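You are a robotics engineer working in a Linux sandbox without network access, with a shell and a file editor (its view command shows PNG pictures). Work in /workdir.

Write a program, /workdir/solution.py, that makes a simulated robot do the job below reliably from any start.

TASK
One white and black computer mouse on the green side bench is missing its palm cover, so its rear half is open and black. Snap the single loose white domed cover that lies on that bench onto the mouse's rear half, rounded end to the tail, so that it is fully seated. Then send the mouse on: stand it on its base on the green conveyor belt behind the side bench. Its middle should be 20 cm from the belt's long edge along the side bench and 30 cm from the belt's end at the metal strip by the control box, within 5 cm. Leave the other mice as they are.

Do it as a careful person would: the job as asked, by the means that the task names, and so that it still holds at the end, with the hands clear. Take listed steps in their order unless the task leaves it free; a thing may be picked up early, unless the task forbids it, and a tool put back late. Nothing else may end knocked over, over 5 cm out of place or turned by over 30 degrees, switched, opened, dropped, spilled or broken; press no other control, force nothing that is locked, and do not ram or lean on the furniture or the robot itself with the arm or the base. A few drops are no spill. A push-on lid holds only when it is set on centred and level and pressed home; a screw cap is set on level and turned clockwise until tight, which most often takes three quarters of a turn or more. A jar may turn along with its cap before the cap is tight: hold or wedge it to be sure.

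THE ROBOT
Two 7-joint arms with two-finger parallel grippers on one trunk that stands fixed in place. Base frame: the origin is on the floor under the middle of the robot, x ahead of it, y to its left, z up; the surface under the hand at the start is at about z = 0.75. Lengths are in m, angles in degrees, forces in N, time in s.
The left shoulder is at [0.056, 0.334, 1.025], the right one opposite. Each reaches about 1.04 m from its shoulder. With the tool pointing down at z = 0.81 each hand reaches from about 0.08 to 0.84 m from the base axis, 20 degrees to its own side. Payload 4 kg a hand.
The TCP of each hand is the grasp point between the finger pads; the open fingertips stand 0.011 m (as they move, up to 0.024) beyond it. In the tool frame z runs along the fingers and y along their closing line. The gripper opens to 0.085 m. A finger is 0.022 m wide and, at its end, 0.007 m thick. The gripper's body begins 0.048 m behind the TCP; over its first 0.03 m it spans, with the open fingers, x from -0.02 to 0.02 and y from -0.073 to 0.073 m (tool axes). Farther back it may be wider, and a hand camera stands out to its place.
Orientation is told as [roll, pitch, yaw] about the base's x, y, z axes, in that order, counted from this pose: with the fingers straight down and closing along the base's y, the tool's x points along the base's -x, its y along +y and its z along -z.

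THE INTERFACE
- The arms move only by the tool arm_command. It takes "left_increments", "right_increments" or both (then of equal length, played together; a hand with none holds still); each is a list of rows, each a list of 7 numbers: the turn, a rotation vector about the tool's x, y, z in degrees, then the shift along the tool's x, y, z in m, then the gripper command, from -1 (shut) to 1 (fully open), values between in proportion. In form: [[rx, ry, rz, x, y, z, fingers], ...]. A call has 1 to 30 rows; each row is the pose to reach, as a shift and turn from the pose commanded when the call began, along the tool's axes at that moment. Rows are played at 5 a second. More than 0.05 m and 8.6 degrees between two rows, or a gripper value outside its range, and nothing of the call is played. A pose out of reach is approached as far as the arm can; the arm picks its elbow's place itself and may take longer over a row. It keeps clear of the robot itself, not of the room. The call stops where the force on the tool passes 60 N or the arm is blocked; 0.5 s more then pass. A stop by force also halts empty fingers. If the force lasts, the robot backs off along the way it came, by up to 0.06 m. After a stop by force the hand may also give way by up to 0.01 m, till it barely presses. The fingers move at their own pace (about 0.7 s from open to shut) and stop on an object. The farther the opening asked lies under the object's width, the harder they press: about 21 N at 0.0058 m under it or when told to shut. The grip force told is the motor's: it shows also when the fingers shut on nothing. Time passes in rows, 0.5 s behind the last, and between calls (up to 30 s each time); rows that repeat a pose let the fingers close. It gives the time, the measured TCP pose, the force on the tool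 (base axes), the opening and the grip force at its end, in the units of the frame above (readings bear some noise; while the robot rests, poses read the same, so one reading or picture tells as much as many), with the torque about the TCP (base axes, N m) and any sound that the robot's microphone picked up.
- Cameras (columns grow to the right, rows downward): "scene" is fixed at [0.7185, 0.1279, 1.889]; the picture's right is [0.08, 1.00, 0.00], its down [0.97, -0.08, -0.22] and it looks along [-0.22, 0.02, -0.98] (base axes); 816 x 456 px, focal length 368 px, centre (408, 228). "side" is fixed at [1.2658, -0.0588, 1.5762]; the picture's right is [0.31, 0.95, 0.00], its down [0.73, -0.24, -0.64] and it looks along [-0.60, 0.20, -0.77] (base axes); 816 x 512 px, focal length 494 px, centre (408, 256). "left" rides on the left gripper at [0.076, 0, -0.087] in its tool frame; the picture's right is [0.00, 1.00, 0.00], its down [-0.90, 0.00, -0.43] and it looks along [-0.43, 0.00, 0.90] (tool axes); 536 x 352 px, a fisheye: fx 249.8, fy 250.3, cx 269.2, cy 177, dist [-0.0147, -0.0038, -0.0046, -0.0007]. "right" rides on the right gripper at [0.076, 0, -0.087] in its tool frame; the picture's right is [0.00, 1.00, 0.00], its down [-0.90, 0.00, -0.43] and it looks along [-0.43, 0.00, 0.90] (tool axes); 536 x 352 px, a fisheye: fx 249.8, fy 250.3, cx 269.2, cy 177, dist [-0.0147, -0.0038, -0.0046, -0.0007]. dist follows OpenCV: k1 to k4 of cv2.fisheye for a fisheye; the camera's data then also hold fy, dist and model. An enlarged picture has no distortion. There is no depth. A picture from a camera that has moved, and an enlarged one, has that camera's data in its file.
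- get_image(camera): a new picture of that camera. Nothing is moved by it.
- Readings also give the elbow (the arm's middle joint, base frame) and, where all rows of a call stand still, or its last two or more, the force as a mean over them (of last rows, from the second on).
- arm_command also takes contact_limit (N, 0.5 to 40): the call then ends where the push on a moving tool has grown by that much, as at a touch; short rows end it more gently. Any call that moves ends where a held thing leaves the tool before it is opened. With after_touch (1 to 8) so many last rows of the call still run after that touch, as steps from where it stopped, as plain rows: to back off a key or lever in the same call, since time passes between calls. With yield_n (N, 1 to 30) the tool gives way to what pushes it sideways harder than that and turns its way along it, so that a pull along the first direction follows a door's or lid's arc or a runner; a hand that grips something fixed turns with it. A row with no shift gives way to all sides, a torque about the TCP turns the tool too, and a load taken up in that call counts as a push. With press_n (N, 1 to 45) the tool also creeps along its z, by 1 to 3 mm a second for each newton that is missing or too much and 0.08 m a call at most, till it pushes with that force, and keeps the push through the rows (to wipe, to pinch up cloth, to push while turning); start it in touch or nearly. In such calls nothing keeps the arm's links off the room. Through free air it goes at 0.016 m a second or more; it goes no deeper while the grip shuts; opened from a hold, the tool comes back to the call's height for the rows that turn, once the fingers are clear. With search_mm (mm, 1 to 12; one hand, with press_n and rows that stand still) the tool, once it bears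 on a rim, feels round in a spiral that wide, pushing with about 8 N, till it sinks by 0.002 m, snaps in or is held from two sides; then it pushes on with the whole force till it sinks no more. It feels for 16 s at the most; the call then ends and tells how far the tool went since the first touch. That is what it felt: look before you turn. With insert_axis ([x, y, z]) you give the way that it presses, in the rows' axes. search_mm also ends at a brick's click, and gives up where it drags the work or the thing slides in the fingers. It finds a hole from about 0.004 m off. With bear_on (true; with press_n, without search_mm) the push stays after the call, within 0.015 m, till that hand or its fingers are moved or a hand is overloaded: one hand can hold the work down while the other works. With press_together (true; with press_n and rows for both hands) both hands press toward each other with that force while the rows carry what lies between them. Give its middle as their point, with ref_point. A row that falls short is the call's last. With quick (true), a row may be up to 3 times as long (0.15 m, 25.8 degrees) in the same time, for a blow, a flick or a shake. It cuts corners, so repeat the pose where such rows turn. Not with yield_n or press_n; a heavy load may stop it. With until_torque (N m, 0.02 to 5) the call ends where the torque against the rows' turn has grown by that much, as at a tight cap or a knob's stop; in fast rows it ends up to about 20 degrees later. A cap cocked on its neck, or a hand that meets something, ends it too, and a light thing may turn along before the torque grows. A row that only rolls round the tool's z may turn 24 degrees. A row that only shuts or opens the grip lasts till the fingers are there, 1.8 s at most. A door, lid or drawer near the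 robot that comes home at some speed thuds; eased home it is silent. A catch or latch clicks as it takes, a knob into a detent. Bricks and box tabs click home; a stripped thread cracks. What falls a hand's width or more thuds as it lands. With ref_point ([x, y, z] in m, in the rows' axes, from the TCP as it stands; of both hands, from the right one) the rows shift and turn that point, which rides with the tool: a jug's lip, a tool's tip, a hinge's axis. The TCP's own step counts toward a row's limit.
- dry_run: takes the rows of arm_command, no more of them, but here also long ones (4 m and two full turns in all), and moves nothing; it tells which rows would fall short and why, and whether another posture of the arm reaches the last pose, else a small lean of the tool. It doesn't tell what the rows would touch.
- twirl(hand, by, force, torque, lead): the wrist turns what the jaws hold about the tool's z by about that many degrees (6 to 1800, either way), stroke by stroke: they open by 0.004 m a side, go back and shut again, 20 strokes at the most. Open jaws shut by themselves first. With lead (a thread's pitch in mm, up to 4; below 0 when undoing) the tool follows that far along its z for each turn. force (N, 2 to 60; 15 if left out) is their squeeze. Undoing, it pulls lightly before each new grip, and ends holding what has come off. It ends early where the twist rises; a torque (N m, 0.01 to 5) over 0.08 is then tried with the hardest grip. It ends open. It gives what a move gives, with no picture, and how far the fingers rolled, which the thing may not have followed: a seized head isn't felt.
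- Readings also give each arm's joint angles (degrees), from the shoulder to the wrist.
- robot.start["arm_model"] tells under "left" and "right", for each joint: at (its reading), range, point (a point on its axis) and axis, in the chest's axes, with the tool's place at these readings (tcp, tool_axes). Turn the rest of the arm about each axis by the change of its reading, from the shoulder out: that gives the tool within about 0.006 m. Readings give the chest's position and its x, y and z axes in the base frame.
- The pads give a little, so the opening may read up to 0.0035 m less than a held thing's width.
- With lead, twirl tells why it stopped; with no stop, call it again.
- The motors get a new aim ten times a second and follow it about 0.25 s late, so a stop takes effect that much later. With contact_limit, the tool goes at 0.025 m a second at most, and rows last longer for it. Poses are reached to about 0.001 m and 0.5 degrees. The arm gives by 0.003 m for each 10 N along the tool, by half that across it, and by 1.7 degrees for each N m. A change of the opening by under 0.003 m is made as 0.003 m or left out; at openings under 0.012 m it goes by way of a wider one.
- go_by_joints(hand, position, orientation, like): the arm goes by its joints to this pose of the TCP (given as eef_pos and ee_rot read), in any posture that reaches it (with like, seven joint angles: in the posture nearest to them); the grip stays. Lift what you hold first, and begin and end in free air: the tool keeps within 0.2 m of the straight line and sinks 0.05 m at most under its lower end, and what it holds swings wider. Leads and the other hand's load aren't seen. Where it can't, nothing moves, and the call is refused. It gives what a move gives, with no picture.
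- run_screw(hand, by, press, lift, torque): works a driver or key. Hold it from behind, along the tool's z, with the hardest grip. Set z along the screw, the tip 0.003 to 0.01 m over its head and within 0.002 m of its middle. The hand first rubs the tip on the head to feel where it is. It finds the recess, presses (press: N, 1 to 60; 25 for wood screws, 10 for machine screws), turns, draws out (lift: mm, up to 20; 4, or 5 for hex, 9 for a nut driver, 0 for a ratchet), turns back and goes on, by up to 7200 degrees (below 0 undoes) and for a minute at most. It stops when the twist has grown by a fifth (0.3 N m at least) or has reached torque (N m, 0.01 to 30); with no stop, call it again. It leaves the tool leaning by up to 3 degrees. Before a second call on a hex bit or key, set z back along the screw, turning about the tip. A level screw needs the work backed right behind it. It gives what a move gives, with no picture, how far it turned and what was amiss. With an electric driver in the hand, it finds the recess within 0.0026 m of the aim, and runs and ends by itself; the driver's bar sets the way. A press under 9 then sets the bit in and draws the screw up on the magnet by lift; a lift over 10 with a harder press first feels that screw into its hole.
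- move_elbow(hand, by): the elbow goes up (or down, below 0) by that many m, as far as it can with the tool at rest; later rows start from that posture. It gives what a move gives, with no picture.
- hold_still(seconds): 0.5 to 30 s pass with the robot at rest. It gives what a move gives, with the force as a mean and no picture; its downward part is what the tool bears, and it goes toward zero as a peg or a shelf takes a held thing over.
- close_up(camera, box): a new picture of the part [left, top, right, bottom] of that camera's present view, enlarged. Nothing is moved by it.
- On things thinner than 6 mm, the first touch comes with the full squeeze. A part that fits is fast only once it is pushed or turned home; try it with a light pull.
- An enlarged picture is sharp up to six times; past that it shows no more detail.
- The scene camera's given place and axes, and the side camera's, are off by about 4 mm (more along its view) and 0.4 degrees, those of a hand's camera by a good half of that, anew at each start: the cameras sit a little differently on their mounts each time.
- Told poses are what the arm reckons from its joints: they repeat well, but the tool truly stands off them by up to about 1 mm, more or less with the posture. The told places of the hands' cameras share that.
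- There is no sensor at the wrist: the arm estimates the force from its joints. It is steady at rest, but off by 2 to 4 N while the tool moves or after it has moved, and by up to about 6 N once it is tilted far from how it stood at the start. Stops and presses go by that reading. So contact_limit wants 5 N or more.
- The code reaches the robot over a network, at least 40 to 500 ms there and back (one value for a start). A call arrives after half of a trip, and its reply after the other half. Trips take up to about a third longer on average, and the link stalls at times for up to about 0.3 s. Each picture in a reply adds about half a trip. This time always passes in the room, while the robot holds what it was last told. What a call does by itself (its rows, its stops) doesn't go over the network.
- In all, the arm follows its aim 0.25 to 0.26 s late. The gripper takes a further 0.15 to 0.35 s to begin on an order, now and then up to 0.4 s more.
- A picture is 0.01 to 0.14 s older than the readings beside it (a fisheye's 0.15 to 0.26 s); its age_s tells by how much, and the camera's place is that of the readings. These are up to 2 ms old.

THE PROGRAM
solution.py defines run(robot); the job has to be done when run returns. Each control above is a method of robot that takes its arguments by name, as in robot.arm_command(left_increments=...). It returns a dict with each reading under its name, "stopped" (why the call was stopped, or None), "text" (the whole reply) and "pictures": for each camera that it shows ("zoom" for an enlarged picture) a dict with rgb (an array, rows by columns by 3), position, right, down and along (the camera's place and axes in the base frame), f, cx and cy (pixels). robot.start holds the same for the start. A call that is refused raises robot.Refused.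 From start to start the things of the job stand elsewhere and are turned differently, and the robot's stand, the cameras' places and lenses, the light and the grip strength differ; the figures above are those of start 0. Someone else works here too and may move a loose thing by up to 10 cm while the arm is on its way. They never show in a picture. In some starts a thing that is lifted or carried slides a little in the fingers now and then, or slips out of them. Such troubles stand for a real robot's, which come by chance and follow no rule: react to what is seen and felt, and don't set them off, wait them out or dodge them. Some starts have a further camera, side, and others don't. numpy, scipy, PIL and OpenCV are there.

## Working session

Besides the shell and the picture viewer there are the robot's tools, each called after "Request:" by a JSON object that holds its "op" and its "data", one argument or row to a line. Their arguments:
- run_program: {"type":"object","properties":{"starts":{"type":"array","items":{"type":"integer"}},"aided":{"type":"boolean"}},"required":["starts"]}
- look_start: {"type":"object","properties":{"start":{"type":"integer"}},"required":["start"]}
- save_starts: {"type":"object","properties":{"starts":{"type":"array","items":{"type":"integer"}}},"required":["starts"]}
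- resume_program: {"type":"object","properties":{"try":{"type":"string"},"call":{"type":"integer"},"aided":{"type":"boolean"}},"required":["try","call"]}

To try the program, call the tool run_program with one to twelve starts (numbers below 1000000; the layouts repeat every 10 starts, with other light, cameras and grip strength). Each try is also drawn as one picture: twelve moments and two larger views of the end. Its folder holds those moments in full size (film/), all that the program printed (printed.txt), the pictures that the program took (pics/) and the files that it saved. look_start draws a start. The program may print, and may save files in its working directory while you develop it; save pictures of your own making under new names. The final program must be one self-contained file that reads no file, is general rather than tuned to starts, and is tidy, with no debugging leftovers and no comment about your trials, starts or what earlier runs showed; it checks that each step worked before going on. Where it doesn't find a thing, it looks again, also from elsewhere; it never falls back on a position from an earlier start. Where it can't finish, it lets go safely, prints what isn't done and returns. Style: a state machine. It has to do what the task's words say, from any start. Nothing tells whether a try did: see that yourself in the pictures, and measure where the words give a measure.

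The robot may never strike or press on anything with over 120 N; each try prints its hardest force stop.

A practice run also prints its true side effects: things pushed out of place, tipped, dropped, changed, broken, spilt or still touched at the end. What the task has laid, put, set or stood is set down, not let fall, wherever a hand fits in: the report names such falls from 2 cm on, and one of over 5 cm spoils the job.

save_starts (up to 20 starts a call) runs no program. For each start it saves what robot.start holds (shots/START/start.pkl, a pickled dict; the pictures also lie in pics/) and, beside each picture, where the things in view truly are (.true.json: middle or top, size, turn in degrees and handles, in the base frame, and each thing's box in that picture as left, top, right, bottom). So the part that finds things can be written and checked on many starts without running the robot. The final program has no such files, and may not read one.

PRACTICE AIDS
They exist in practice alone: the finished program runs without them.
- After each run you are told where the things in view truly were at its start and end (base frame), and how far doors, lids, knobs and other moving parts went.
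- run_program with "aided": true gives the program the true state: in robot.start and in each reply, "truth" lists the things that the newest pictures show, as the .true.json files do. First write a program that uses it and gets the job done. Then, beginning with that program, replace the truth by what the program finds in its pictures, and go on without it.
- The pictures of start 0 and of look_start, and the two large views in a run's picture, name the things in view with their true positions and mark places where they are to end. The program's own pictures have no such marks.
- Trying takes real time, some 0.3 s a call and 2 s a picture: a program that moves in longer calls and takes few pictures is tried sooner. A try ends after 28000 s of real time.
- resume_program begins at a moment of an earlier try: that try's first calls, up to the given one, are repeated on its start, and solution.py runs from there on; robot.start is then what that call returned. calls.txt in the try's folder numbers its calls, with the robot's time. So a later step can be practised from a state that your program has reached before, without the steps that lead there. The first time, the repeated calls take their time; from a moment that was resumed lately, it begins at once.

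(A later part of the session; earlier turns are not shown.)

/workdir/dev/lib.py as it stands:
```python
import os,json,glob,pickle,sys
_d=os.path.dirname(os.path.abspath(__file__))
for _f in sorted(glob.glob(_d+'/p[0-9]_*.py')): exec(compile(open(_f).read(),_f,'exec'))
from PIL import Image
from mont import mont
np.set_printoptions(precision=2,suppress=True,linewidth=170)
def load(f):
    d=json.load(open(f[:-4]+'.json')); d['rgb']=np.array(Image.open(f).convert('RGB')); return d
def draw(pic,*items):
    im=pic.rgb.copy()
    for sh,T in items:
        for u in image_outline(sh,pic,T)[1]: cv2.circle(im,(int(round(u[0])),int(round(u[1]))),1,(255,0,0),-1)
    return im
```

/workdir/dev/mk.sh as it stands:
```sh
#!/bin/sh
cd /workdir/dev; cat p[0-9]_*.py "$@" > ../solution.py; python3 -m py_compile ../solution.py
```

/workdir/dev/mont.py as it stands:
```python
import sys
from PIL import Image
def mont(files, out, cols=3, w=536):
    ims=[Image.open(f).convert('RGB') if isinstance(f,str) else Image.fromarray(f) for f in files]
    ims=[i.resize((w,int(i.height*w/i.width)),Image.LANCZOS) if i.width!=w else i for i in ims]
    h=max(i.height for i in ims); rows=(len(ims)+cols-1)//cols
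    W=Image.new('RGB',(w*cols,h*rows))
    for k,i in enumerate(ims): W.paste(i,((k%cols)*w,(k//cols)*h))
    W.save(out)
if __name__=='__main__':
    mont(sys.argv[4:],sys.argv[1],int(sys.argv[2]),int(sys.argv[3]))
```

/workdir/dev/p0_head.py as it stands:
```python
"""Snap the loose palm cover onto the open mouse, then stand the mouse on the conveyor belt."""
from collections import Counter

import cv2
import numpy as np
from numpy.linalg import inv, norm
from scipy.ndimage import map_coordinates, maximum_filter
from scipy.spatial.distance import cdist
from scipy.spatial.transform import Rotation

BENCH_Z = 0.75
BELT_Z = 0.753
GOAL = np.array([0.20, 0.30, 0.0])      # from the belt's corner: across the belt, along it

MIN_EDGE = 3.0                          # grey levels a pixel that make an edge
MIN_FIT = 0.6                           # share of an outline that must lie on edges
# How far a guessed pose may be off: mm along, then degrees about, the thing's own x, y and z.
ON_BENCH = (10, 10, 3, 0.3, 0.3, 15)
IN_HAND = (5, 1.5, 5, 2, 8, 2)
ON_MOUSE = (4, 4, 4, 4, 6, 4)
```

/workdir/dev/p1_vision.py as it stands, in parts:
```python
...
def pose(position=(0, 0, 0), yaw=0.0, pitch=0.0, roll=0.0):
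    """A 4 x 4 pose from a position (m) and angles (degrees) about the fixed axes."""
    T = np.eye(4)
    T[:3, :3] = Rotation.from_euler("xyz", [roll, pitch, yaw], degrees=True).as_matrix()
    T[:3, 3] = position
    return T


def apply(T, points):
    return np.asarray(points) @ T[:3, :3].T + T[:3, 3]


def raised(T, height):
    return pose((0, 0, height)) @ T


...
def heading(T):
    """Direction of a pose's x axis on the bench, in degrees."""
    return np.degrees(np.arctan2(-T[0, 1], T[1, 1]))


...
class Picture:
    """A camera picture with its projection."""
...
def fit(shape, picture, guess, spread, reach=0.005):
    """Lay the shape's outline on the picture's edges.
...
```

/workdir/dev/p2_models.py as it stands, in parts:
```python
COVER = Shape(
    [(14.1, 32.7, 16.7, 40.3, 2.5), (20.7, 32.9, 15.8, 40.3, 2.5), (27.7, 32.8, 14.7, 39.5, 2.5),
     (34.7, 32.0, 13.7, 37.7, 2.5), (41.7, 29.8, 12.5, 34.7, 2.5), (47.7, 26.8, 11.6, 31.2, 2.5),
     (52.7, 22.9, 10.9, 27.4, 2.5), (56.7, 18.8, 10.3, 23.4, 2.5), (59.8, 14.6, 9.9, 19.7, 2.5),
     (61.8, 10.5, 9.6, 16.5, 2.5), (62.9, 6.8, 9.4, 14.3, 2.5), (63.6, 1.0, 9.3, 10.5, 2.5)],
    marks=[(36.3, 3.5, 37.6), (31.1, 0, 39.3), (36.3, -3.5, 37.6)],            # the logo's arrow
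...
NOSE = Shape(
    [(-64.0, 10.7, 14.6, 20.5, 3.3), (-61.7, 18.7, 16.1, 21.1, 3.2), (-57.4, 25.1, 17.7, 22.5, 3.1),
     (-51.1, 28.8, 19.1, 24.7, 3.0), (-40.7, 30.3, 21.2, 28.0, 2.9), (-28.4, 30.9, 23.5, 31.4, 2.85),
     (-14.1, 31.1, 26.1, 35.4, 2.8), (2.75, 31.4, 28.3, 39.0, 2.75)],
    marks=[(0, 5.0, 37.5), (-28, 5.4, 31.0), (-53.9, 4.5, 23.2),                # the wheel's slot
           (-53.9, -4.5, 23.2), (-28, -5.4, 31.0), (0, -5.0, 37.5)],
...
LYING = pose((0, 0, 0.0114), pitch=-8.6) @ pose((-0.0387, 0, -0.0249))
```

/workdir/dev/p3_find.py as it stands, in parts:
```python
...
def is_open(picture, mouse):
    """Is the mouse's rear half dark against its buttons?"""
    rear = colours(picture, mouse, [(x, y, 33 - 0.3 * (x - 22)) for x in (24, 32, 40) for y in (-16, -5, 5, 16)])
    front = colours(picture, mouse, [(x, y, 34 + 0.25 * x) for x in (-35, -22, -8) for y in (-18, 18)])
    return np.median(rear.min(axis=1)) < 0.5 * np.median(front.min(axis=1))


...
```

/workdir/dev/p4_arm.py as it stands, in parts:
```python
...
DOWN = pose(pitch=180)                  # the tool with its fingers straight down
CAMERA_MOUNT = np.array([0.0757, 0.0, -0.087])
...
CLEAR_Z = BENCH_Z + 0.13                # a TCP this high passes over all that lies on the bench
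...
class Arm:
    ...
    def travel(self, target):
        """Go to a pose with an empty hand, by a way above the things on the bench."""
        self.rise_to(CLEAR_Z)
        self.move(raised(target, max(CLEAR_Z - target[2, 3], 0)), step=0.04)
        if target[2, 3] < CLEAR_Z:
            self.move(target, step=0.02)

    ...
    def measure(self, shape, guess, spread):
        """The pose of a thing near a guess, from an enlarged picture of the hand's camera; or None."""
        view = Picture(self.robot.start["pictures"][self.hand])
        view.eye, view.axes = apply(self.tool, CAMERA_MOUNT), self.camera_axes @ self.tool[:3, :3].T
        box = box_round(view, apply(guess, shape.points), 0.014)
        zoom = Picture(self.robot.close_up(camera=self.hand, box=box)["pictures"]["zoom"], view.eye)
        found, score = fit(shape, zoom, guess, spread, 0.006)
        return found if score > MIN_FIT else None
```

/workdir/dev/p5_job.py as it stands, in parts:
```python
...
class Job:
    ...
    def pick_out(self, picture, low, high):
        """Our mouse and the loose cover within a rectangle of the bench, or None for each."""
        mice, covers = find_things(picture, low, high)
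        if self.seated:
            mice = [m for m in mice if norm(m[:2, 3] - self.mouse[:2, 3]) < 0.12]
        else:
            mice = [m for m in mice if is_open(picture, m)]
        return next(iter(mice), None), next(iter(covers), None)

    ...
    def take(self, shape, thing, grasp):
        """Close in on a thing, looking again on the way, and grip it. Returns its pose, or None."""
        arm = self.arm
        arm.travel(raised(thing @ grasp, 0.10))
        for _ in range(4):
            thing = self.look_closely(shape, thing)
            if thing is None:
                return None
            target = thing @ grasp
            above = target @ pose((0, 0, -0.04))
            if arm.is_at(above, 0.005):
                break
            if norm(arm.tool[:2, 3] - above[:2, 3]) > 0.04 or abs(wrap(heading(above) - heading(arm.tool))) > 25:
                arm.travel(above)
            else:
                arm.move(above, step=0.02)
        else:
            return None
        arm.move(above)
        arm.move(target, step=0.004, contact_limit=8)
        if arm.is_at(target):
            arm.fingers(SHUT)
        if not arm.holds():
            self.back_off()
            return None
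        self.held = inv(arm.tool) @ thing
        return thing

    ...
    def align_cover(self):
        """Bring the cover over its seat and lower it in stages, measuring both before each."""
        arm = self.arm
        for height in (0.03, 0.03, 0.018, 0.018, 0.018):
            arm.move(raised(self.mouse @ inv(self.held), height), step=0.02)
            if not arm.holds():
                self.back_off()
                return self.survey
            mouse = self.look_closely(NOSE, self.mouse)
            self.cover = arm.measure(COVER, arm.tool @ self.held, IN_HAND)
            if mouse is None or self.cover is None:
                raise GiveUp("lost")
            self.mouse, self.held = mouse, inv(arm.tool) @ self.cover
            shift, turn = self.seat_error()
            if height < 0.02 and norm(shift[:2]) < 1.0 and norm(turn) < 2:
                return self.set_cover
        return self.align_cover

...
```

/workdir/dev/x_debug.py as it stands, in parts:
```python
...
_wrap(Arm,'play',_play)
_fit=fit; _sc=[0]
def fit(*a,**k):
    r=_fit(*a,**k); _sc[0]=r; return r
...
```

Request:
{"op": "run_program", "data": {
  "starts": [0]
}}

```text
start 0: the program ran to its end; ended at 61 s after 38 calls; force stops 0; side effects: none; picture: runs/010_start0/film.png
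truly, at the start (base frame, m): finished mouse middle [0.476, 0.127, 0.769], turned 75.0 degrees; conveyor belt top [0.83, 0.25, 0.753], turned -90.0 degrees; frosted light guide middle [0.615, -0.215, 0.757], turned -81.0 degrees; frosted light guide middle [0.63, -0.238, 0.759], turned 0.0 degrees; frosted light guide middle [0.645, -0.239, 0.758], turned -134.0 degrees; frosted light guide middle [0.643, -0.225, 0.752], turned -157.0 degrees; frosted light guide middle [0.655, -0.264, 0.77], turned -180.0 degrees; frosted light guide middle [0.648, -0.251, 0.76], turned -110.0 degrees; frosted light guide middle [0.656, -0.268, 0.761], turned -111.0 degrees; frosted light guide middle [0.67, -0.252, 0.767], turned 52.0 degrees; white palm cover middle [0.44, -0.03, 0.762], turned -90.0 degrees; frosted light guide middle [0.662, -0.274, 0.754], turned -131.0 degrees; frosted light guide middle [0.67, -0.275, 0.762], turned -8.0 degrees; frosted light guide middle [0.7, -0.242, 0.766], turned -148.0 degrees; frosted light guide middle [0.687, -0.265, 0.763], turned 95.0 degrees; frosted light guide middle [0.7, -0.247, 0.767], turned 64.0 degrees
truly, at the end (base frame, m): finished mouse middle [0.475, 0.127, 0.769], turned 75.0 degrees; conveyor belt top [0.83, 0.25, 0.753], turned -90.0 degrees; bag of light guides middle [0.455, 0.5, 0.798], turned -90.0 degrees; left mouse button middle [0.653, 0.545, 0.78], turned to -0.0 degrees (shut 0.0, open 1.0); right mouse button middle [0.66, 0.581, 0.78], turned to -0.0 degrees (shut 0.0, open 1.0); loose-covered mouse middle [0.682, 0.558, 0.772], turned -101.0 degrees; left mouse button middle [0.654, 0.639, 0.78], turned to -0.0 degrees (shut 0.0, open 1.0); yellow thumb button middle [0.495, 0.153, 0.772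], slid to -0.0 (shut 0.0, open 0.001); frosted light guide middle [0.655, -0.264, 0.77], turned -180.0 degrees; frosted light guide middle [0.656, -0.268, 0.761], turned -111.0 degrees; frosted light guide middle [0.63, -0.238, 0.759], turned 0.0 degrees; white palm cover middle [0.427, 0.139, 0.768], turned 66.0 degrees; white palm cover middle [0.72, 0.551, 0.777], turned -101.0 degrees; frosted light guide middle [0.67, -0.275, 0.762], turned -8.0 degrees; frosted light guide middle [0.648, -0.251, 0.76], turned -110.0 degrees; frosted light guide middle [0.465, 0.129, 0.778], turned 75.0 degrees
truly, parts that move: left mouse button turns from 0 (shut) to 1 (open) degrees: -0 at the start, -0 to -0 on the way, -0 at the end; scroll wheel turns from 0 (shut) to 360 (open) degrees: -0 at the start, -0 to -0 on the way, -0 at the end; yellow thumb button slides from 0 (shut) to 1 (open) mm: -0 at the start, -0 to -0 on the way, -0 at the end; yellow speed button slides from 0 (shut) to 1 (open) mm: -0 at the start, -0 to -0 on the way, -0 at the end; right mouse button turns from 0 (shut) to 1 (open) degrees: -0 at the start, -0 to -0 on the way, -0 at the end; left mouse button turns from 0 (shut) to 1 (open) degrees: -0 at the start, -0 to -0 on the way, -0 at the end; scroll wheel turns from 0 (shut) to 360 (open) degrees: -0 at the start, -0 to -0 on the way, -0 at the end; right mouse button turns from 0 (shut) to 1 (open) degrees: -0 at the start, -0 to -0 on the way, -0 at the end
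4 -1.4] g64.3/20 j4,6,7 115 23 -26 roll 42 c stopped in row 5 (left hand): the force on the tool changed by as much 
  mv l t54 2 [456.8 129.6 803.3|0.2 9.0 164.5] F [-1.2  0.1 -1.6] g85.3/0 j4,6,7 115 24 -25 roll 42   
  mv l t56 6 [450.5 131.8 847.5|0.2 9.1 164.5] F [-1.4  0.3 -1. ] g85.3/0 j4,6,7 114 30 -23 roll 42   
  mv l t57 4 [450.2 131.9 880.3|0.2 9.1 164.5] F [1.3 1.4 1.7] g85.3/0 j4,6,7 112 36 -22 roll 42   
  mv l t61 17 [407.2 454.6 1024.8|0.0 -0.2 59.1] F [-0.2  1.7 -0.4] g85.3/0 j4,6,7 99 71 134 roll -110   
Not done: the cover is not seated and the mouse is not in its place on the belt (lost).
SUM {'survey': 2, 'pick_cover': 2, 'align_cover': 2} goal [788. 146. 753.] t 61.4
```

```bash
cd /workdir; grep -v '^ *$' runs/010_start0/printed.txt | cut -c1-190; ls runs/010_start0/pics/*.png; python3 dev/mont.py /tmp/m.png 4 400 runs/010_start0/pics/*.png
```

```text
ST survey
  mv l t3 10 [405.9 454.6 1024.7|-0.1 0.1 58.8] F [-0.1  1.8 -2.7] g85.3/0 j4,6,7 98 72 124 roll -110   
  mv r t5 10 [408.9 -455.0 1024.8|0.2 0.1 -59.0] F [0.2 1.5 0. ] g85.3/0 j4,6,7 98 71 133 roll 110   
  pick_out [482.6 123.0 751.8|0.1 -0.0 164.5] [410.6 -33.0 733.6|-0.0 -8.6 -0.1]
ST pick_cover
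  mv l t10 14 [435.3 -33.3 877.9|0.3 0.2 -0.0] F [0.6 0.  1.5] g85.3/0 j4,6,7 83 69 104 roll -106   
  mv l t11 2 [433.1 -33.1 871.2|-0.3 -0.3 0.1] F [-0.6  0.1  1.5] g85.3/0 j4,6,7 85 66 103 roll -106   
  ms cover 0.91 [404.2 -30.8 733.5|-0.1 -8.6 0.0] d [-6.4  2.3  0.9]
  mv l t12 5 [426.0 -30.1 810.2|-0.2 -0.1 -0.3] F [-0.2  0.5 -1.7] g85.3/0 j4,6,7 90 59 100 roll -106   
  ms cover 0.87 [404.2 -30.6 733.2|-0.2 -8.8 -0.0] d [-0.1  0.2 -0.2]
  mv l t14 2 [426.9 -30.2 808.8|-0.2 -0.1 0.2] F [-0.1  1.8 -1.5] g85.3/0 j4,6,7 90 59 100 roll -105   
  mv l t16 11 [426.4 -30.3 770.5|0.0 -0.1 -0.2] F [0.2 0.9 0.3] g85.3/0 j4,6,7 91 55 98 roll -106 c  
  mv l t18 2 [426.9 -30.7 770.9|-0.2 -0.1 -0.3] F [0.1 1.1 0.6] g64.8/21 j4,6,7 91 55 98 roll -106   
  mv l t20 5 [426.1 -30.8 816.3|-0.2 -0.1 -0.3] F [ 0.5  1.3 -1. ] g64.8/20 j4,6,7 89 60 100 roll -106   
ST align_cover
  mv l t24 25 [445.8 73.1 816.5|-0.2 5.4 106.3] F [ 1.4  1.4 -1.1] g13.6/0 j4,6,7 105 37 22 roll -10  stopped in row 16 (left hand): the held thing left the tool; the comma 
  mv l t26 2 [445.8 73.1 816.6|-0.2 5.4 106.2] F [ 1.3  1.3 -1.1] g85.3/0 j4,6,7 105 37 22 roll -10   
  mv l t28 6 [445.1 77.0 861.3|-0.2 5.4 106.2] F [-0.5 -0.1  0.1] g85.3/0 j4,6,7 103 44 25 roll -10   
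ST survey
  mv l t29 3 [444.1 77.5 880.6|-0.3 5.4 106.2] F [ 1.3  0.7 -1.6] g85.3/0 j4,6,7 102 47 26 roll -10   
  mv l t32 12 [406.6 454.1 1024.1|-0.0 0.1 59.1] F [ 0.9 -0.2 -0.2] g85.3/0 j4,6,7 99 71 129 roll -110   
  pick_out [482.7 123.0 751.9|0.1 -0.0 164.4] [464.6 21.4 733.6|0.1 -8.7 100.4]
ST pick_cover
  mv l t36 12 [459.4 42.6 879.4|0.1 -0.1 100.3] F [0.9 2.  1.3] g85.3/0 j4,6,7 90 58 26 roll -14   
  mv l t36 2 [460.8 43.6 870.2|0.2 -0.1 100.3] F [0.  2.2 0.7] g85.3/0 j4,6,7 91 56 26 roll -14   
  ms cover 0.83 [457.5 24.3 733.7|0.1 -8.8 100.7] d [ 4.1  6.6 -0.6]
  mv l t38 5 [453.8 47.0 810.6|0.0 -0.5 100.8] F [ 0.6  0.9 -0.7] g85.3/0 j4,6,7 96 48 22 roll -13   
  ms cover 0.83 [457.6 24.6 733.8|-0.0 -8.9 100.7] d [ 0.3 -0.1  0.1]
  mv l t39 2 [453.7 45.9 810.7|0.0 -0.5 100.8] F [ 0.8  1.  -0.6] g85.3/0 j4,6,7 96 48 22 roll -13   
  mv l t42 12 [452.8 46.5 770.1|0.1 0.0 100.8] F [-1.1  0.1  0.3] g85.3/0 j4,6,7 98 42 19 roll -13 c  
  mv l t44 2 [453.7 46.4 770.5|0.2 0.1 100.8] F [-0.7  1.1  2.2] g64.8/21 j4,6,7 97 42 20 roll -13   
  mv l t46 5 [453.0 46.9 816.4|0.0 0.1 100.8] F [ 1.5  0.2 -1. ] g64.8/21 j4,6,7 96 48 22 roll -13   
ST align_cover
  mv l t49 11 [456.9 130.2 814.5|0.0 9.1 164.5] F [-0.4  1.  -1.6] g64.3/20 j4,6,7 114 25 -25 roll 41   
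  ms nose 0.53 [474.8 126.3 750.6|-0.0 -0.1 164.7] d [ 8.5 -1.1 -1.3]
  pick_out - -
  ms cover 0.78 [482.9 122.7 778.1|0.1 -3.1 164.3] d [-1.  -0.  -1.5]
  mv l t51 5 [456.7 129.8 803.2|0.1 9.1 164.5] F [-1.5  0.3 -1.3] g64.3/20 j4,6,7 115 23 -25 roll 42 c stopped in row 3 (left hand): the force on the tool changed by as much 
  mv l t53 25 [456.9 129.9 802.8|-0.2 9.3 164.6] F [-1.5  0.4 -1.4] g64.3/20 j4,6,7 115 23 -26 roll 42 c stopped in row 5 (left hand): the force on the tool changed by as much 
  mv l t54 2 [456.8 129.6 803.3|0.2 9.0 164.5] F [-1.2  0.1 -1.6] g85.3/0 j4,6,7 115 24 -25 roll 42   
  mv l t56 6 [450.5 131.8 847.5|0.2 9.1 164.5] F [-1.4  0.3 -1. ] g85.3/0 j4,6,7 114 30 -23 roll 42   
  mv l t57 4 [450.2 131.9 880.3|0.2 9.1 164.5] F [1.3 1.4 1.7] g85.3/0 j4,6,7 112 36 -22 roll 42   
  mv l t61 17 [407.2 454.6 1024.8|0.0 -0.2 59.1] F [-0.2  1.7 -0.4] g85.3/0 j4,6,7 99 71 134 roll -110   
Not done: the cover is not seated and the mouse is not in its place on the belt (lost).
SUM {'survey': 2, 'pick_cover': 2, 'align_cover': 2} goal [788. 146. 753.] t 61.4
runs/010_start0/pics/000_left.png
runs/010_start0/pics/000_right.png
runs/010_start0/pics/000_scene.png
runs/010_start0/pics/000_side.png
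runs/010_start0/pics/004_side.png
runs/010_start0/pics/005_zoom.png
runs/010_start0/pics/009_zoom.png
runs/010_start0/pics/011_zoom.png
runs/010_start0/pics/024_zoom.png
runs/010_start0/pics/027_zoom.png
runs/010_start0/pics/030_zoom.png
runs/010_start0/pics/037_zoom.png
runs/010_start0/pics/038_left.png
runs/010_start0/pics/039_zoom.png
```

View /tmp/m.png

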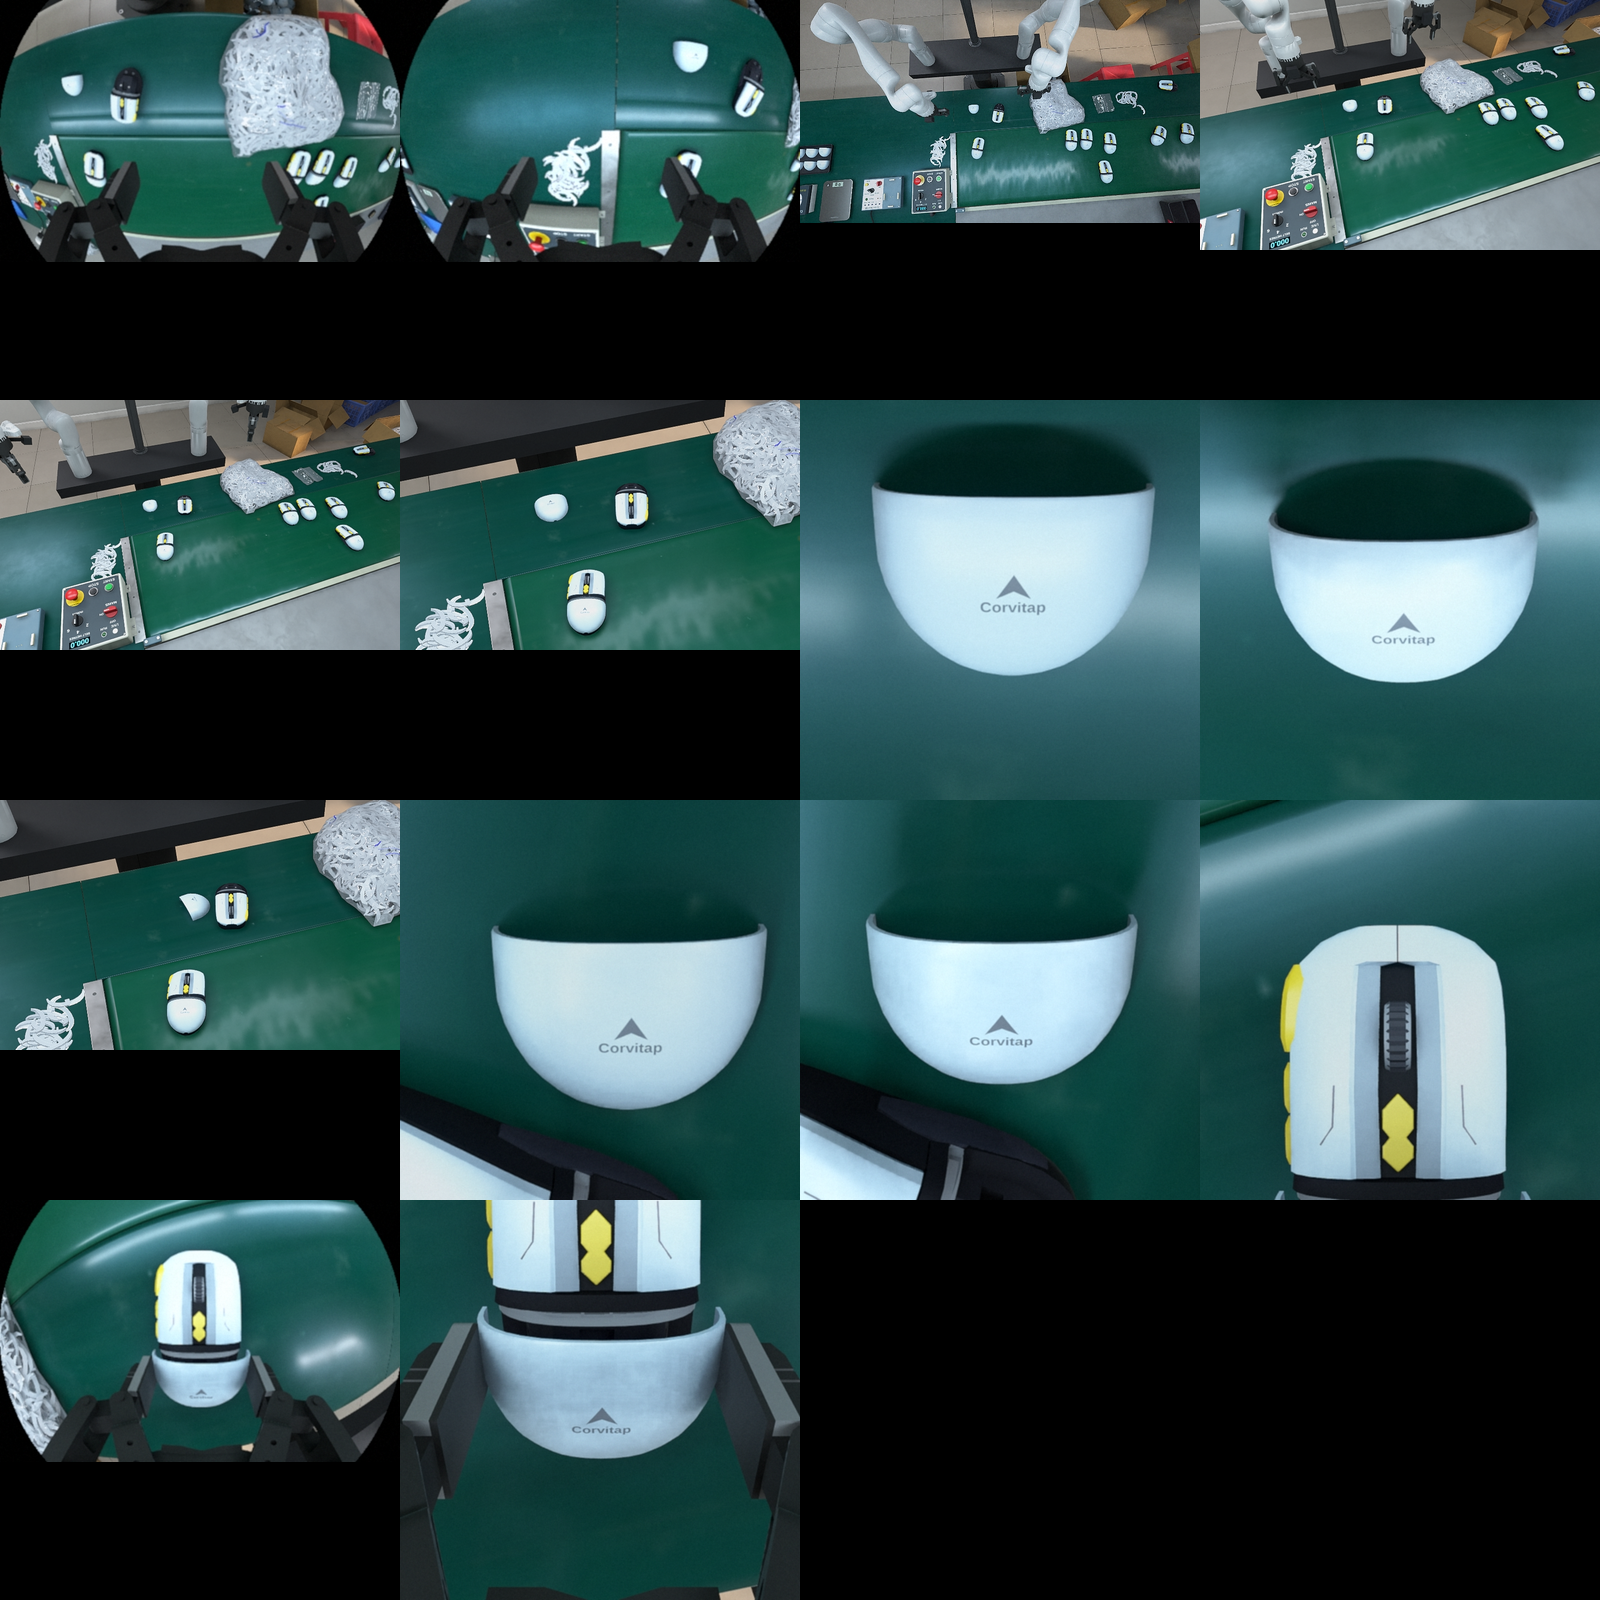

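```bash
cd /workdir/dev; cat > /tmp/a.py <<'E'
import sys; sys.path.insert(0,'/workdir/dev')
from lib import *
d=load('/workdir/runs/010_start0/pics/037_zoom.png'); 
tool=pose((.4569,.1302,.8145),164.5,9.1,0)@DOWN
pic=Picture(d,apply(tool,CAMERA_MOUNT)); print(pic.size,pic.focal,pic.eye,d['position'])
G=pose((.4827,.123,.7519),164.4); ims=[draw(pic,(NOSE,G))]
for k in range(3):
    G,s=fit(NOSE,pic,G,ON_BENCH,0.006); print(G[:3,3]*1e3,heading(G),s); ims.append(draw(pic,(NOSE,G)))
mont(ims[:3],'/tmp/m.png',3,500)
E
python3 /tmp/a.py
```

```text
[536 536] [638. 638.] [0.52 0.11 0.91] [0.5141, 0.1123, 0.9121]
[474.28 126.39 750.67] 164.73085294860502 0.6362179487179489
[473.91 126.53 750.95] 164.72897356923363 0.9056776556776559
[473.91 126.55 750.96] 164.70490370744173 0.8992623328722914
```

View /tmp/m.png

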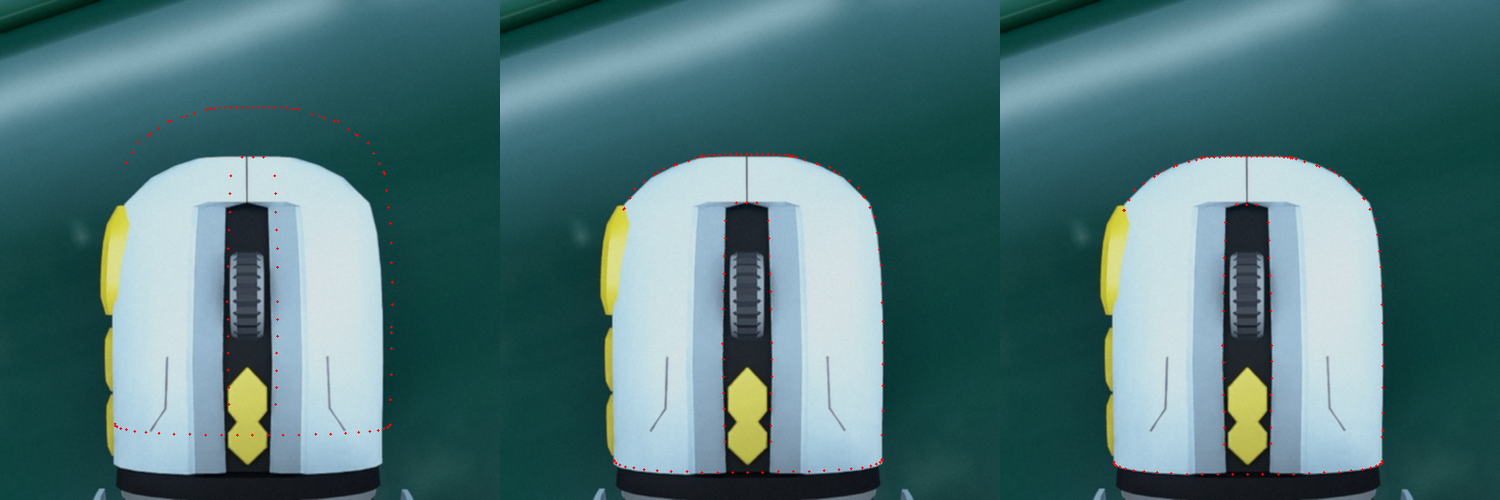

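```bash
cd /workdir/dev; python3 - <<'E'
def sub(f,a,b):
    s=open(f).read(); assert s.count(a)==1,(f,a,s.count(a)); open(f,'w').write(s.replace(a,b))
open('p1_vision.py','a').write('''

def best_fit(shape, picture, guess, spread):
    """Fit from the guess and, while the outline lies badly, from places round it."""
    best = guess, 0.0
    for shift in [(0, 0, 0), (1, 0, 0), (-1, 0, 0), (0, 1, 0), (0, -1, 0), (0, 0, 1), (0, 0, -1)]:
        rough, _ = fit(shape, picture, guess @ pose(np.multiply(shift, spread[:3]) / 1000), spread)
        best = max(best, fit(shape, picture, rough, spread, reach=0.002), key=lambda f: f[1])
        if best[1] > GOOD_FIT:
            break
    return best
''')
sub('p0_head.py',"MIN_FIT = 0.6                           # share","MIN_FIT, GOOD_FIT = 0.6, 0.75           # share")
sub('p4_arm.py',"fit(shape, zoom, guess, spread, 0.006)","best_fit(shape, zoom, guess, spread)")
sub('p4_arm.py',"apply(guess, shape.points), 0.014)","apply(guess, shape.points), 0.018)")
sub('p5_job.py',"mice = [m for m in mice if is_open(picture, m)]","mice = [m for m in mice if is_open(picture, m) or apply(inv(self.belt), m[:3, 3])[0] < 0]")
sub('p5_job.py',"        arm.travel(raised(thing @ grasp, 0.10))\n","        arm.travel(raised(thing @ grasp, CLEAR_Z - (thing @ grasp)[2, 3]))\n")
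sub('p5_job.py',"            target = thing @ grasp\n","""            gap = thing[2, 3] - BENCH_Z - (LYING[2, 3] if shape is COVER else 0)
            target = raised(thing @ grasp, -gap if gap < 0.006 else 0)
""")
sub('p4_arm.py',"        if target[2, 3] < CLEAR_Z:","        if target[2, 3] < CLEAR_Z - 0.001:")
sub('p5_job.py',"(0.03, 0.03, 0.018, 0.018, 0.018)","(0.034, 0.03, 0.018, 0.018, 0.018)")
sub('x_debug.py',"""_fit=fit; _sc=[0]
def fit(*a,**k):""","""_fit=best_fit; _sc=[0]
def best_fit(*a,**k):""")
E
./mk.sh x_debug.py
cat > show.sh <<'E'
#!/bin/sh
grep -v '^ *$' /workdir/runs/$1*/printed.txt | sed 's/stopped in row/@/; s/(left hand)://; s/(right hand)://; s/the force on the tool changed.*/touch/; s/j4,6,7/j/' | cut -c1-${2:-150}
E
chmod +x show.sh
```

```text
(no output)
```

Request:
{"op": "run_program", "data": {
  "starts": [1,3]
}}

```text
start 1: the program ran to its end; ended at 72 s after 51 calls; force stops 0; side effects: none; picture: runs/011_start1/film.png
truly, at the start (base frame, m): finished mouse middle [0.469, 0.036, 0.769], turned 98.0 degrees; conveyor belt top [0.83, 0.15, 0.753], turned -90.0 degrees; white palm cover middle [0.44, -0.13, 0.762], turned -90.0 degrees; left mouse button middle [0.658, -0.124, 0.78], turned to -0.0 degrees (shut 0.0, open 1.0); frosted light guide middle [0.615, -0.315, 0.757], turned -81.0 degrees; yellow thumb button middle [0.668, -0.14, 0.775], slid to -0.0 (shut 0.0, open 0.001); scroll wheel middle [0.655, -0.104, 0.777], turned to -0.0 degrees (shut 0.0, open 360.0); yellow speed button middle [0.679, -0.111, 0.787], slid to -0.0 (shut 0.0, open 0.001); frosted light guide middle [0.63, -0.338, 0.759], turned 0.0 degrees; frosted light guide middle [0.643, -0.325, 0.752], turned -157.0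 degrees; right mouse button middle [0.668, -0.089, 0.78], turned to -0.0 degrees (shut 0.0, open 1.0); frosted light guide middle [0.645, -0.339, 0.758], turned -134.0 degrees; frosted light guide middle [0.699, -0.116, 0.781], turned -105.0 degrees; frosted light guide middle [0.648, -0.351, 0.76], turned -110.0 degrees; frosted light guide middle [0.655, -0.364, 0.77], turned -180.0 degrees; yellow speed button middle [0.478, 0.037, 0.784], slid to -0.0 (shut 0.0, open 0.001)
truly, at the end (base frame, m): finished mouse middle [0.789, 0.062, 0.772], turned 70.0 degrees; conveyor belt top [0.83, 0.15, 0.753], turned -90.0 degrees; bag of light guides middle [0.455, 0.4, 0.798], turned -90.0 degrees; scroll wheel middle [0.649, 0.464, 0.777], turned to -0.0 degrees (shut 0.0, open 360.0); left mouse button middle [0.653, 0.445, 0.78], turned to -0.0 degrees (shut 0.0, open 1.0); right mouse button middle [0.66, 0.481, 0.78], turned to -0.0 degrees (shut 0.0, open 1.0); yellow speed button middle [0.673, 0.46, 0.787], slid to -0.0 (shut 0.0, open 0.001); left mouse button middle [0.654, 0.539, 0.78], turned to -0.0 degrees (shut 0.0, open 1.0); scroll wheel middle [0.65, 0.559, 0.777], turned to -0.0 degrees (shut 0.0, open 360.0); frosted light guide middle [0.63, -0.338, 0.759], turned 0.0 degrees; frosted light guide middle [0.655, -0.364, 0.77], turned -180.0 degrees; yellow speed button middle [0.674, 0.553, 0.787], slid to -0.0 (shut 0.0, open 0.001); frosted light guide middle [0.615, -0.315, 0.757], turned -81.0 degrees; right mouse button middle [0.662, 0.574, 0.78], turned to -0.0 degrees (shut 0.0, open 1.0); frosted light guide middle [0.656, -0.368, 0.761], turned -111.0 degrees; frosted light guide middle [0.693, 0.456, 0.781], turned -101.0 degrees
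truly, parts that move: left mouse button turns from 0 (shut) to 1 (open) degrees: -0 at the start, -0 to -0 on the way, -0 at the end; yellow thumb button slides from 0 (shut) to 1 (open) mm: -0 at the start, -0 to -0 on the way, -0 at the end; scroll wheel turns from 0 (shut) to 360 (open) degrees: -0 at the start, -0 to -0 on the way, -0 at the end; yellow speed button slides from 0 (shut) to 1 (open) mm: -0 at the start, -0 to -0 on the way, -0 at the end; right mouse button turns from 0 (shut) to 1 (open) degrees: -0 at the start, -0 to -0 on the way, -0 at the end; scroll wheel turns from 0 (shut) to 360 (open) degrees: -0 at the start, -0 to -0 on the way, -0 at the end; left mouse button turns from 0 (shut) to 1 (open) degrees: -0 at the start, -0 to -0 on the way, -0 at the end; right mouse button turns from 0 (shut) to 1 (open) degrees: -0 at the start, -0 to -0 on the way, -0 at the end
|0.1 11.9 159.5] F [ 1.1 -0.2 -1. ] g85.3/0 j4,6,7 41 64 3 roll 30   
ST check_mouse
  ms nose 0.89 [788.6 58.7 753.1|-0.0 0.0 160.3] d [-1.7  2.5  0.1]
  ms cover 0.97 [788.6 58.6 753.3|0.3 -0.1 160.6] d [-1.8  3.5  0.4]
  both True [-0.1  0.2  0.3] [ 0.3 -0.2  0.3]
  mv l t68 4 [759.0 73.7 879.8|0.1 11.9 159.5] F [ 1.4  0.9 -1.4] g85.3/0 j4,6,7 37 70 3 roll 30   
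  mv l t72 16 [410.5 456.8 1024.4|-0.3 0.2 58.8] F [ 0.6 -1.1  1. ] g85.3/0 j4,6,7 99 71 138 roll -110   
Done: the cover is seated and the mouse stands on the belt.
SUM {'survey': 1, 'pick_cover': 1, 'align_cover': 1, 'set_cover': 1, 'inspect': 1, 'pick_mouse': 1, 'place_mouse': 1, 'check_mouse': 1} goal [788.  62. 753.] t 71.5

start 3: the program ran to its end; ended at 78 s after 51 calls; force stops 0; side effects: none; picture: runs/011_start3/film.png
truly, at the start (base frame, m): finished mouse middle [0.536, 0.053, 0.769], turned -152.0 degrees; conveyor belt top [0.83, 0.2, 0.753], turned -90.0 degrees; bag of light guides middle [0.455, 0.45, 0.798], turned -90.0 degrees; white palm cover middle [0.44, -0.08, 0.762], turned -90.0 degrees; frosted light guide middle [0.615, -0.265, 0.757], turned -81.0 degrees; frosted light guide middle [0.63, -0.288, 0.759], turned 0.0 degrees; left mouse button middle [0.658, -0.074, 0.78], turned to -0.0 degrees (shut 0.0, open 1.0); frosted light guide middle [0.643, -0.275, 0.752], turned -157.0 degrees; scroll wheel middle [0.52, 0.084, 0.774], turned to -0.0 degrees (shut 0.0, open 360.0); frosted light guide middle [0.645, -0.289, 0.758], turned -134.0 degrees; right mouse button middle [0.54, 0.085, 0.777], turned to -0.0 degrees (shut 0.0, open 1.0); frosted light guide middle [0.655, -0.314, 0.77], turned -180.0 degrees; frosted light guide middle [0.648, -0.301, 0.76], turned -110.0 degrees; left mouse button middle [0.508, 0.068, 0.777], turned to -0.0 degrees (shut 0.0, open 1.0); scroll wheel middle [0.655, -0.054, 0.777], turned to -0.0 degrees (shut 0.0, open 360.0); yellow speed button middle [0.532, 0.062, 0.784], slid to -0.0 (shut 0.0, open 0.001)
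truly, at the end (base frame, m): finished mouse middle [0.788, 0.097, 0.772], turned -108.0 degrees; conveyor belt top [0.83, 0.2, 0.753], turned -90.0 degrees; bag of light guides middle [0.455, 0.45, 0.798], turned -90.0 degrees; left mouse button middle [0.653, 0.495, 0.78], turned to -0.0 degrees (shut 0.0, open 1.0); scroll wheel middle [0.649, 0.514, 0.777], turned to -0.0 degrees (shut 0.0, open 360.0); right mouse button middle [0.66, 0.531, 0.78], turned to -0.0 degrees (shut 0.0, open 1.0); yellow speed button middle [0.673, 0.51, 0.787], slid to -0.0 (shut 0.0, open 0.001); left mouse button middle [0.654, 0.589, 0.78], turned to -0.0 degrees (shut 0.0, open 1.0); frosted light guide middle [0.693, 0.506, 0.781], turned -101.0 degrees; yellow thumb button middle [0.664, 0.573, 0.775], slid to -0.0 (shut 0.0, open 0.001); loose-covered mouse middle [0.682, 0.508, 0.772], turned -101.0 degrees; scroll wheel middle [0.65, 0.609, 0.777], turned to -0.0 degrees (shut 0.0, open 360.0); frosted light guide middle [0.63, -0.288, 0.759], turned 0.0 degrees; frosted light guide middle [0.655, -0.314, 0.77], turned -180.0 degrees; frosted light guide middle [0.656, -0.318, 0.761], turned -111.0 degrees; yellow speed button middle [0.674, 0.603, 0.787], slid to -0.0 (shut 0.0, open 0.001)
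truly, parts that move: left mouse button turns from 0 (shut) to 1 (open) degrees: -0 at the start, -0 to -0 on the way, -0 at the end; scroll wheel turns from 0 (shut) to 360 (open) degrees: -0 at the start, -0 to -0 on the way, -0 at the end; right mouse button turns from 0 (shut) to 1 (open) degrees: -0 at the start, -0 to -0 on the way, -0 at the end; left mouse button turns from 0 (shut) to 1 (open) degrees: -0 at the start, -0 to -0 on the way, -0 at the end; scroll wheel turns from 0 (shut) to 360 (open) degrees: -0 at the start, -0 to -0 on the way, -0 at the end; yellow speed button slides from 0 (shut) to 1 (open) mm: -0 at the start, -0 to -0 on the way, -0 at the end; left mouse button turns from 0 (shut) to 1 (open) degrees: -0 at the start, -0 to -0 on the way, -0 at the end; scroll wheel turns from 0 (shut) to 360 (open) degrees: -0 at the start, -0 to -0 on the way, -0 at the end
3 18.7 162.2] F [ 1.2 -1.5 -0.4] g85.1/0 j4,6,7 47 53 -4 roll 30   
ST check_mouse
  ms nose 0.86 [788.0 97.7 749.6|0.2 -0.2 -18.0] d [ 0.1 -0.3 -3.4]
  ms cover 0.91 [787.9 97.7 749.2|0.2 -0.5 -17.9] d [-0.2 -0.4 -3.4]
  both True [-0.3  0.  -0.2] [ 0.  -0.3  0.1]
  mv l t74 4 [790.4 95.9 879.6|-0.3 18.6 162.1] F [-0.1 -1.3 -0.7] g85.1/0 j4,6,7 43 59 -4 roll 30   
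  mv l t78 16 [406.5 454.7 1025.2|0.0 -0.2 58.9] F [-1.9 -1.   0.2] g85.1/0 j4,6,7 98 72 127 roll -110   
Done: the cover is seated and the mouse stands on the belt.
SUM {'survey': 1, 'pick_cover': 1, 'align_cover': 1, 'set_cover': 1, 'inspect': 1, 'pick_mouse': 1, 'place_mouse': 1, 'check_mouse': 1} goal [788.  98. 753.] t 78.2
```

```bash
cd /workdir; dev/show.sh 011_start1 | sed -n '18,70p'; dev/show.sh 011_start3 | grep -E 'ST|both|heard|g6'|cut -c1-130
```

```text
  pick_out [469.0 33.3 750.2|0.1 -0.0 -171.7] -
  ms cover 0.75 [476.1 38.0 783.3|0.2 -1.2 -173.1] d [-0.   1.8  0.4]
  mv l t28 2 [440.9 32.7 812.3|0.1 9.5 -170.0] F [ 0.8 -1.8  2.4] g65.6/36 j 105 34 -38 roll 78   
  ms nose 0.90 [469.1 33.6 749.9|0.1 -0.1 -171.7] d [-0.1 -0.3 -0.4]
  ms cover 0.76 [469.5 34.7 780.2|0.4 0.2 -171.5] d [-0.3 -0.2 -0.1]
  mv l t30 2 [440.7 30.9 800.1|-0.1 9.1 -170.0] F [ 0.  -2.5  0.5] g65.6/36 j 105 33 -37 roll 79   
  ms nose 0.86 [468.8 33.3 750.0|0.1 -0.1 -171.8] d [0.3 0.2 0.2]
  ms cover 0.80 [468.8 32.8 767.9|-0.1 -0.2 -171.8] d [0.2 0.  0.1]
ST set_cover
  mv l t31 5 [440.7 31.9 790.4|-0.1 9.1 -170.0] F [ 0.9 -1.  -2.3] g65.6/36 j 105 32 -37 roll 79   
  mv l t34 13 [440.7 31.5 783.2|0.1 9.5 -170.0] F [ 2.2 -1.6  0. ] g65.6/35 j 106 30 -37 roll 79 c @ 11  touch
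  ms nose 0.87 [468.9 33.5 749.9|0.2 -0.1 -171.7] d [-0.1 -0.3 -0.1]
  ms cover 0.79 [468.8 33.4 750.7|-0.2 -0.9 -171.8] d [-0.2  0.   0.2]
  both True [-0.3  0.1  1.3] [-0.4 -0.8 -0.1]
  mv l t37 8 [440.9 31.5 781.5|0.2 10.1 -170.0] F [-0.4  3.7 21.5] g65.6/36 j 106 29 -37 roll 79 pi  ['heard: snap']
  mv l t38 2 [441.2 31.4 781.5|0.2 10.0 -170.0] F [ 3.1 -0.2 -0.3] g85.3/0 j 106 29 -37 roll 79   
  mv l t40 6 [433.1 30.6 815.0|0.0 9.6 -170.0] F [ 0.4  0.8 -1.4] g85.3/0 j 106 34 -39 roll 79   
ST inspect
  ms nose 0.88 [469.1 33.3 750.0|0.1 -0.0 -171.5] d [-0.1  0.2  0.2]
  ms cover 0.95 [469.2 33.2 750.0|0.2 -0.2 -171.3] d [-0.3  0.5  0.2]
  both True [-0.2  0.2  0.1] [ 0.1 -0.2  0.2]
ST pick_mouse
  mv l t42 6 [432.8 29.9 879.9|0.0 9.6 -170.0] F [-0.4  0.7 -0.5] g85.3/0 j 102 44 -41 roll 79   
  mv l t43 2 [450.7 30.3 879.9|0.2 11.5 -171.4] F [0.8 0.  0.2] g85.3/0 j 101 42 -40 roll 77   
  ms nose 0.92 [469.3 32.9 750.2|0.2 -0.0 -171.6] d [-0.2  0.5  0.1]
  mv l t45 5 [441.7 29.4 813.8|0.3 12.0 -171.3] F [-0.9  1.   1.5] g85.3/0 j 106 31 -40 roll 77   
  ms nose 0.90 [469.2 32.9 750.2|0.1 0.1 -171.6] d [ 0.1 -0.   0.1]
  mv l t46 2 [441.5 28.5 814.3|-0.4 12.3 -171.9] F [-0.2  1.   0.3] g85.3/0 j 106 32 -40 roll 77   
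  mv l t49 12 [449.4 30.2 774.9|0.1 12.1 -171.8] F [ 0.9  0.3 -0.9] g85.3/0 j 106 26 -38 roll 76 c  
  mv l t51 2 [450.4 30.1 775.3|0.1 12.1 -171.8] F [0.1 1.  0.7] g66.0/35 j 106 26 -38 roll 76   
  mv l t53 4 [449.4 30.8 797.4|0.1 12.1 -171.8] F [ 2.3 -0.6 -0.1] g66.0/36 j 106 29 -38 roll 76   
ST place_mouse
  mv l t54 6 [451.5 68.2 799.7|0.0 12.1 159.5] F [1.3 1.3 0. ] g66.0/36 j 113 20 -10 roll 44   
  mv l t58 17 [770.0 69.0 800.2|0.0 12.1 159.5] F [0.7 1.2 0.5] g66.0/36 j 38 62 3 roll 30   
  mv l t60 3 [770.1 69.3 786.2|0.0 12.1 159.5] F [ 0.5 -0.5 -1.2] g66.0/36 j 39 61 3 roll 30 c  
  mv l t63 18 [770.6 68.1 778.3|0.0 12.1 159.5] F [1.1 1.3 1.6] g66.0/36 j 39 60 3 roll 30 c @ 12  touch
  mv l t64 2 [770.6 69.1 778.0|0.0 12.1 159.5] F [0.9 1.2 0.8] g85.3/0 j 39 60 3 roll 30   
  mv l t66 7 [759.1 73.1 836.7|0.1 11.9 159.5] F [ 1.1 -0.2 -1. ] g85.3/0 j 41 64 3 roll 30   
ST check_mouse
  ms nose 0.89 [788.6 58.7 753.1|-0.0 0.0 160.3] d [-1.7  2.5  0.1]
  ms cover 0.97 [788.6 58.6 753.3|0.3 -0.1 160.6] d [-1.8  3.5  0.4]
  both True [-0.1  0.2  0.3] [ 0.3 -0.2  0.3]
  mv l t68 4 [759.0 73.7 879.8|0.1 11.9 159.5] F [ 1.4  0.9 -1.4] g85.3/0 j 37 70 3 roll 30   
  mv l t72 16 [410.5 456.8 1024.4|-0.3 0.2 58.8] F [ 0.6 -1.1  1. ] g85.3/0 j 99 71 138 roll -110   
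Done: the cover is seated and the mouse stands on the belt.
SUM {'survey': 1, 'pick_cover': 1, 'align_cover': 1, 'set_cover': 1, 'inspect': 1, 'pick_mouse': 1, 'place_mouse': 1, 'check_mouse': 1} goal [788.  62
ST survey
ST pick_cover
  mv r t18 2 [426.3 -77.3 767.9|0.3 -0.1 -0.2] F [ 1.1  2.2 -1. ] g65.5/39 j 106 39 112 roll 115   
  mv r t20 5 [425.6 -77.6 813.6|0.3 -0.1 -0.2] F [ 0.   0.6 -1.7] g65.5/39 j 104 45 115 roll 115   
ST align_cover
  mv r t23 10 [554.1 29.3 816.0|0.6 8.8 -61.2] F [ 0.7  1.3 -0.1] g65.5/39 j 68 59 77 roll 52   
  mv r t24 2 [548.1 30.3 811.9|0.2 9.2 -61.2] F [ 0.9  1.3 -0.6] g65.5/38 j 68 59 76 roll 52   
  mv r t26 2 [549.1 29.9 800.2|0.8 9.7 -60.6] F [-2.3  1.1  0.1] g65.5/38 j 70 56 77 roll 53   
ST set_cover
  mv r t28 5 [548.4 30.5 790.1|0.8 9.7 -60.6] F [-0.2  2.5  0.7] g65.5/39 j 70 55 77 roll 53   
  mv r t31 12 [548.4 30.4 783.4|0.8 9.1 -61.2] F [ 0.6  2.3 -0.3] g65.2/38 j 70 54 76 roll 52 c @ 12  touch
  both True [-0.1  0.1  1.3] [ 0.1 -0.9 -0.4]
  mv r t34 8 [548.3 30.8 781.6|0.7 9.4 -61.2] F [-7.  -4.4 23.5] g65.5/38 j 70 54 76 roll 52 pi  ['heard: snap']
ST inspect
  both True [-0.1  0.   0. ] [ 0.1 -0.1  0. ]
ST pick_mouse
  mv l t56 2 [546.6 34.6 776.2|-0.3 18.7 118.0] F [-0.8 -1.1 -1.1] g65.5/39 j 98 23 19 roll -0   
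  mv l t57 4 [546.8 34.9 797.4|-0.3 18.7 118.0] F [-1.  -1.2 -3.5] g65.5/38 j 97 25 20 roll -0   
ST place_mouse
  mv l t59 8 [557.8 90.2 805.4|-0.5 18.4 161.6] F [-1.3 -1.1 -1.2] g65.5/39 j 104 19 -18 roll 38   
  mv l t63 14 [807.9 92.0 802.9|0.0 18.3 162.2] F [-0.8 -0.8 -2. ] g65.5/38 j 40 55 -3 roll 30   
  mv l t64 3 [809.9 91.6 790.9|0.0 18.3 162.2] F [-0.5 -1.1 -1.4] g65.5/39 j 39 54 -3 roll 30 c  
  mv l t69 18 [808.8 90.6 779.0|-0.3 18.6 162.2] F [ 0.4 -0.8  1. ] g65.5/38 j 41 52 -4 roll 30 c @ 18  touch
ST check_mouse
  both True [-0.3  0.  -0.2] [ 0.  -0.3  0.1]
```

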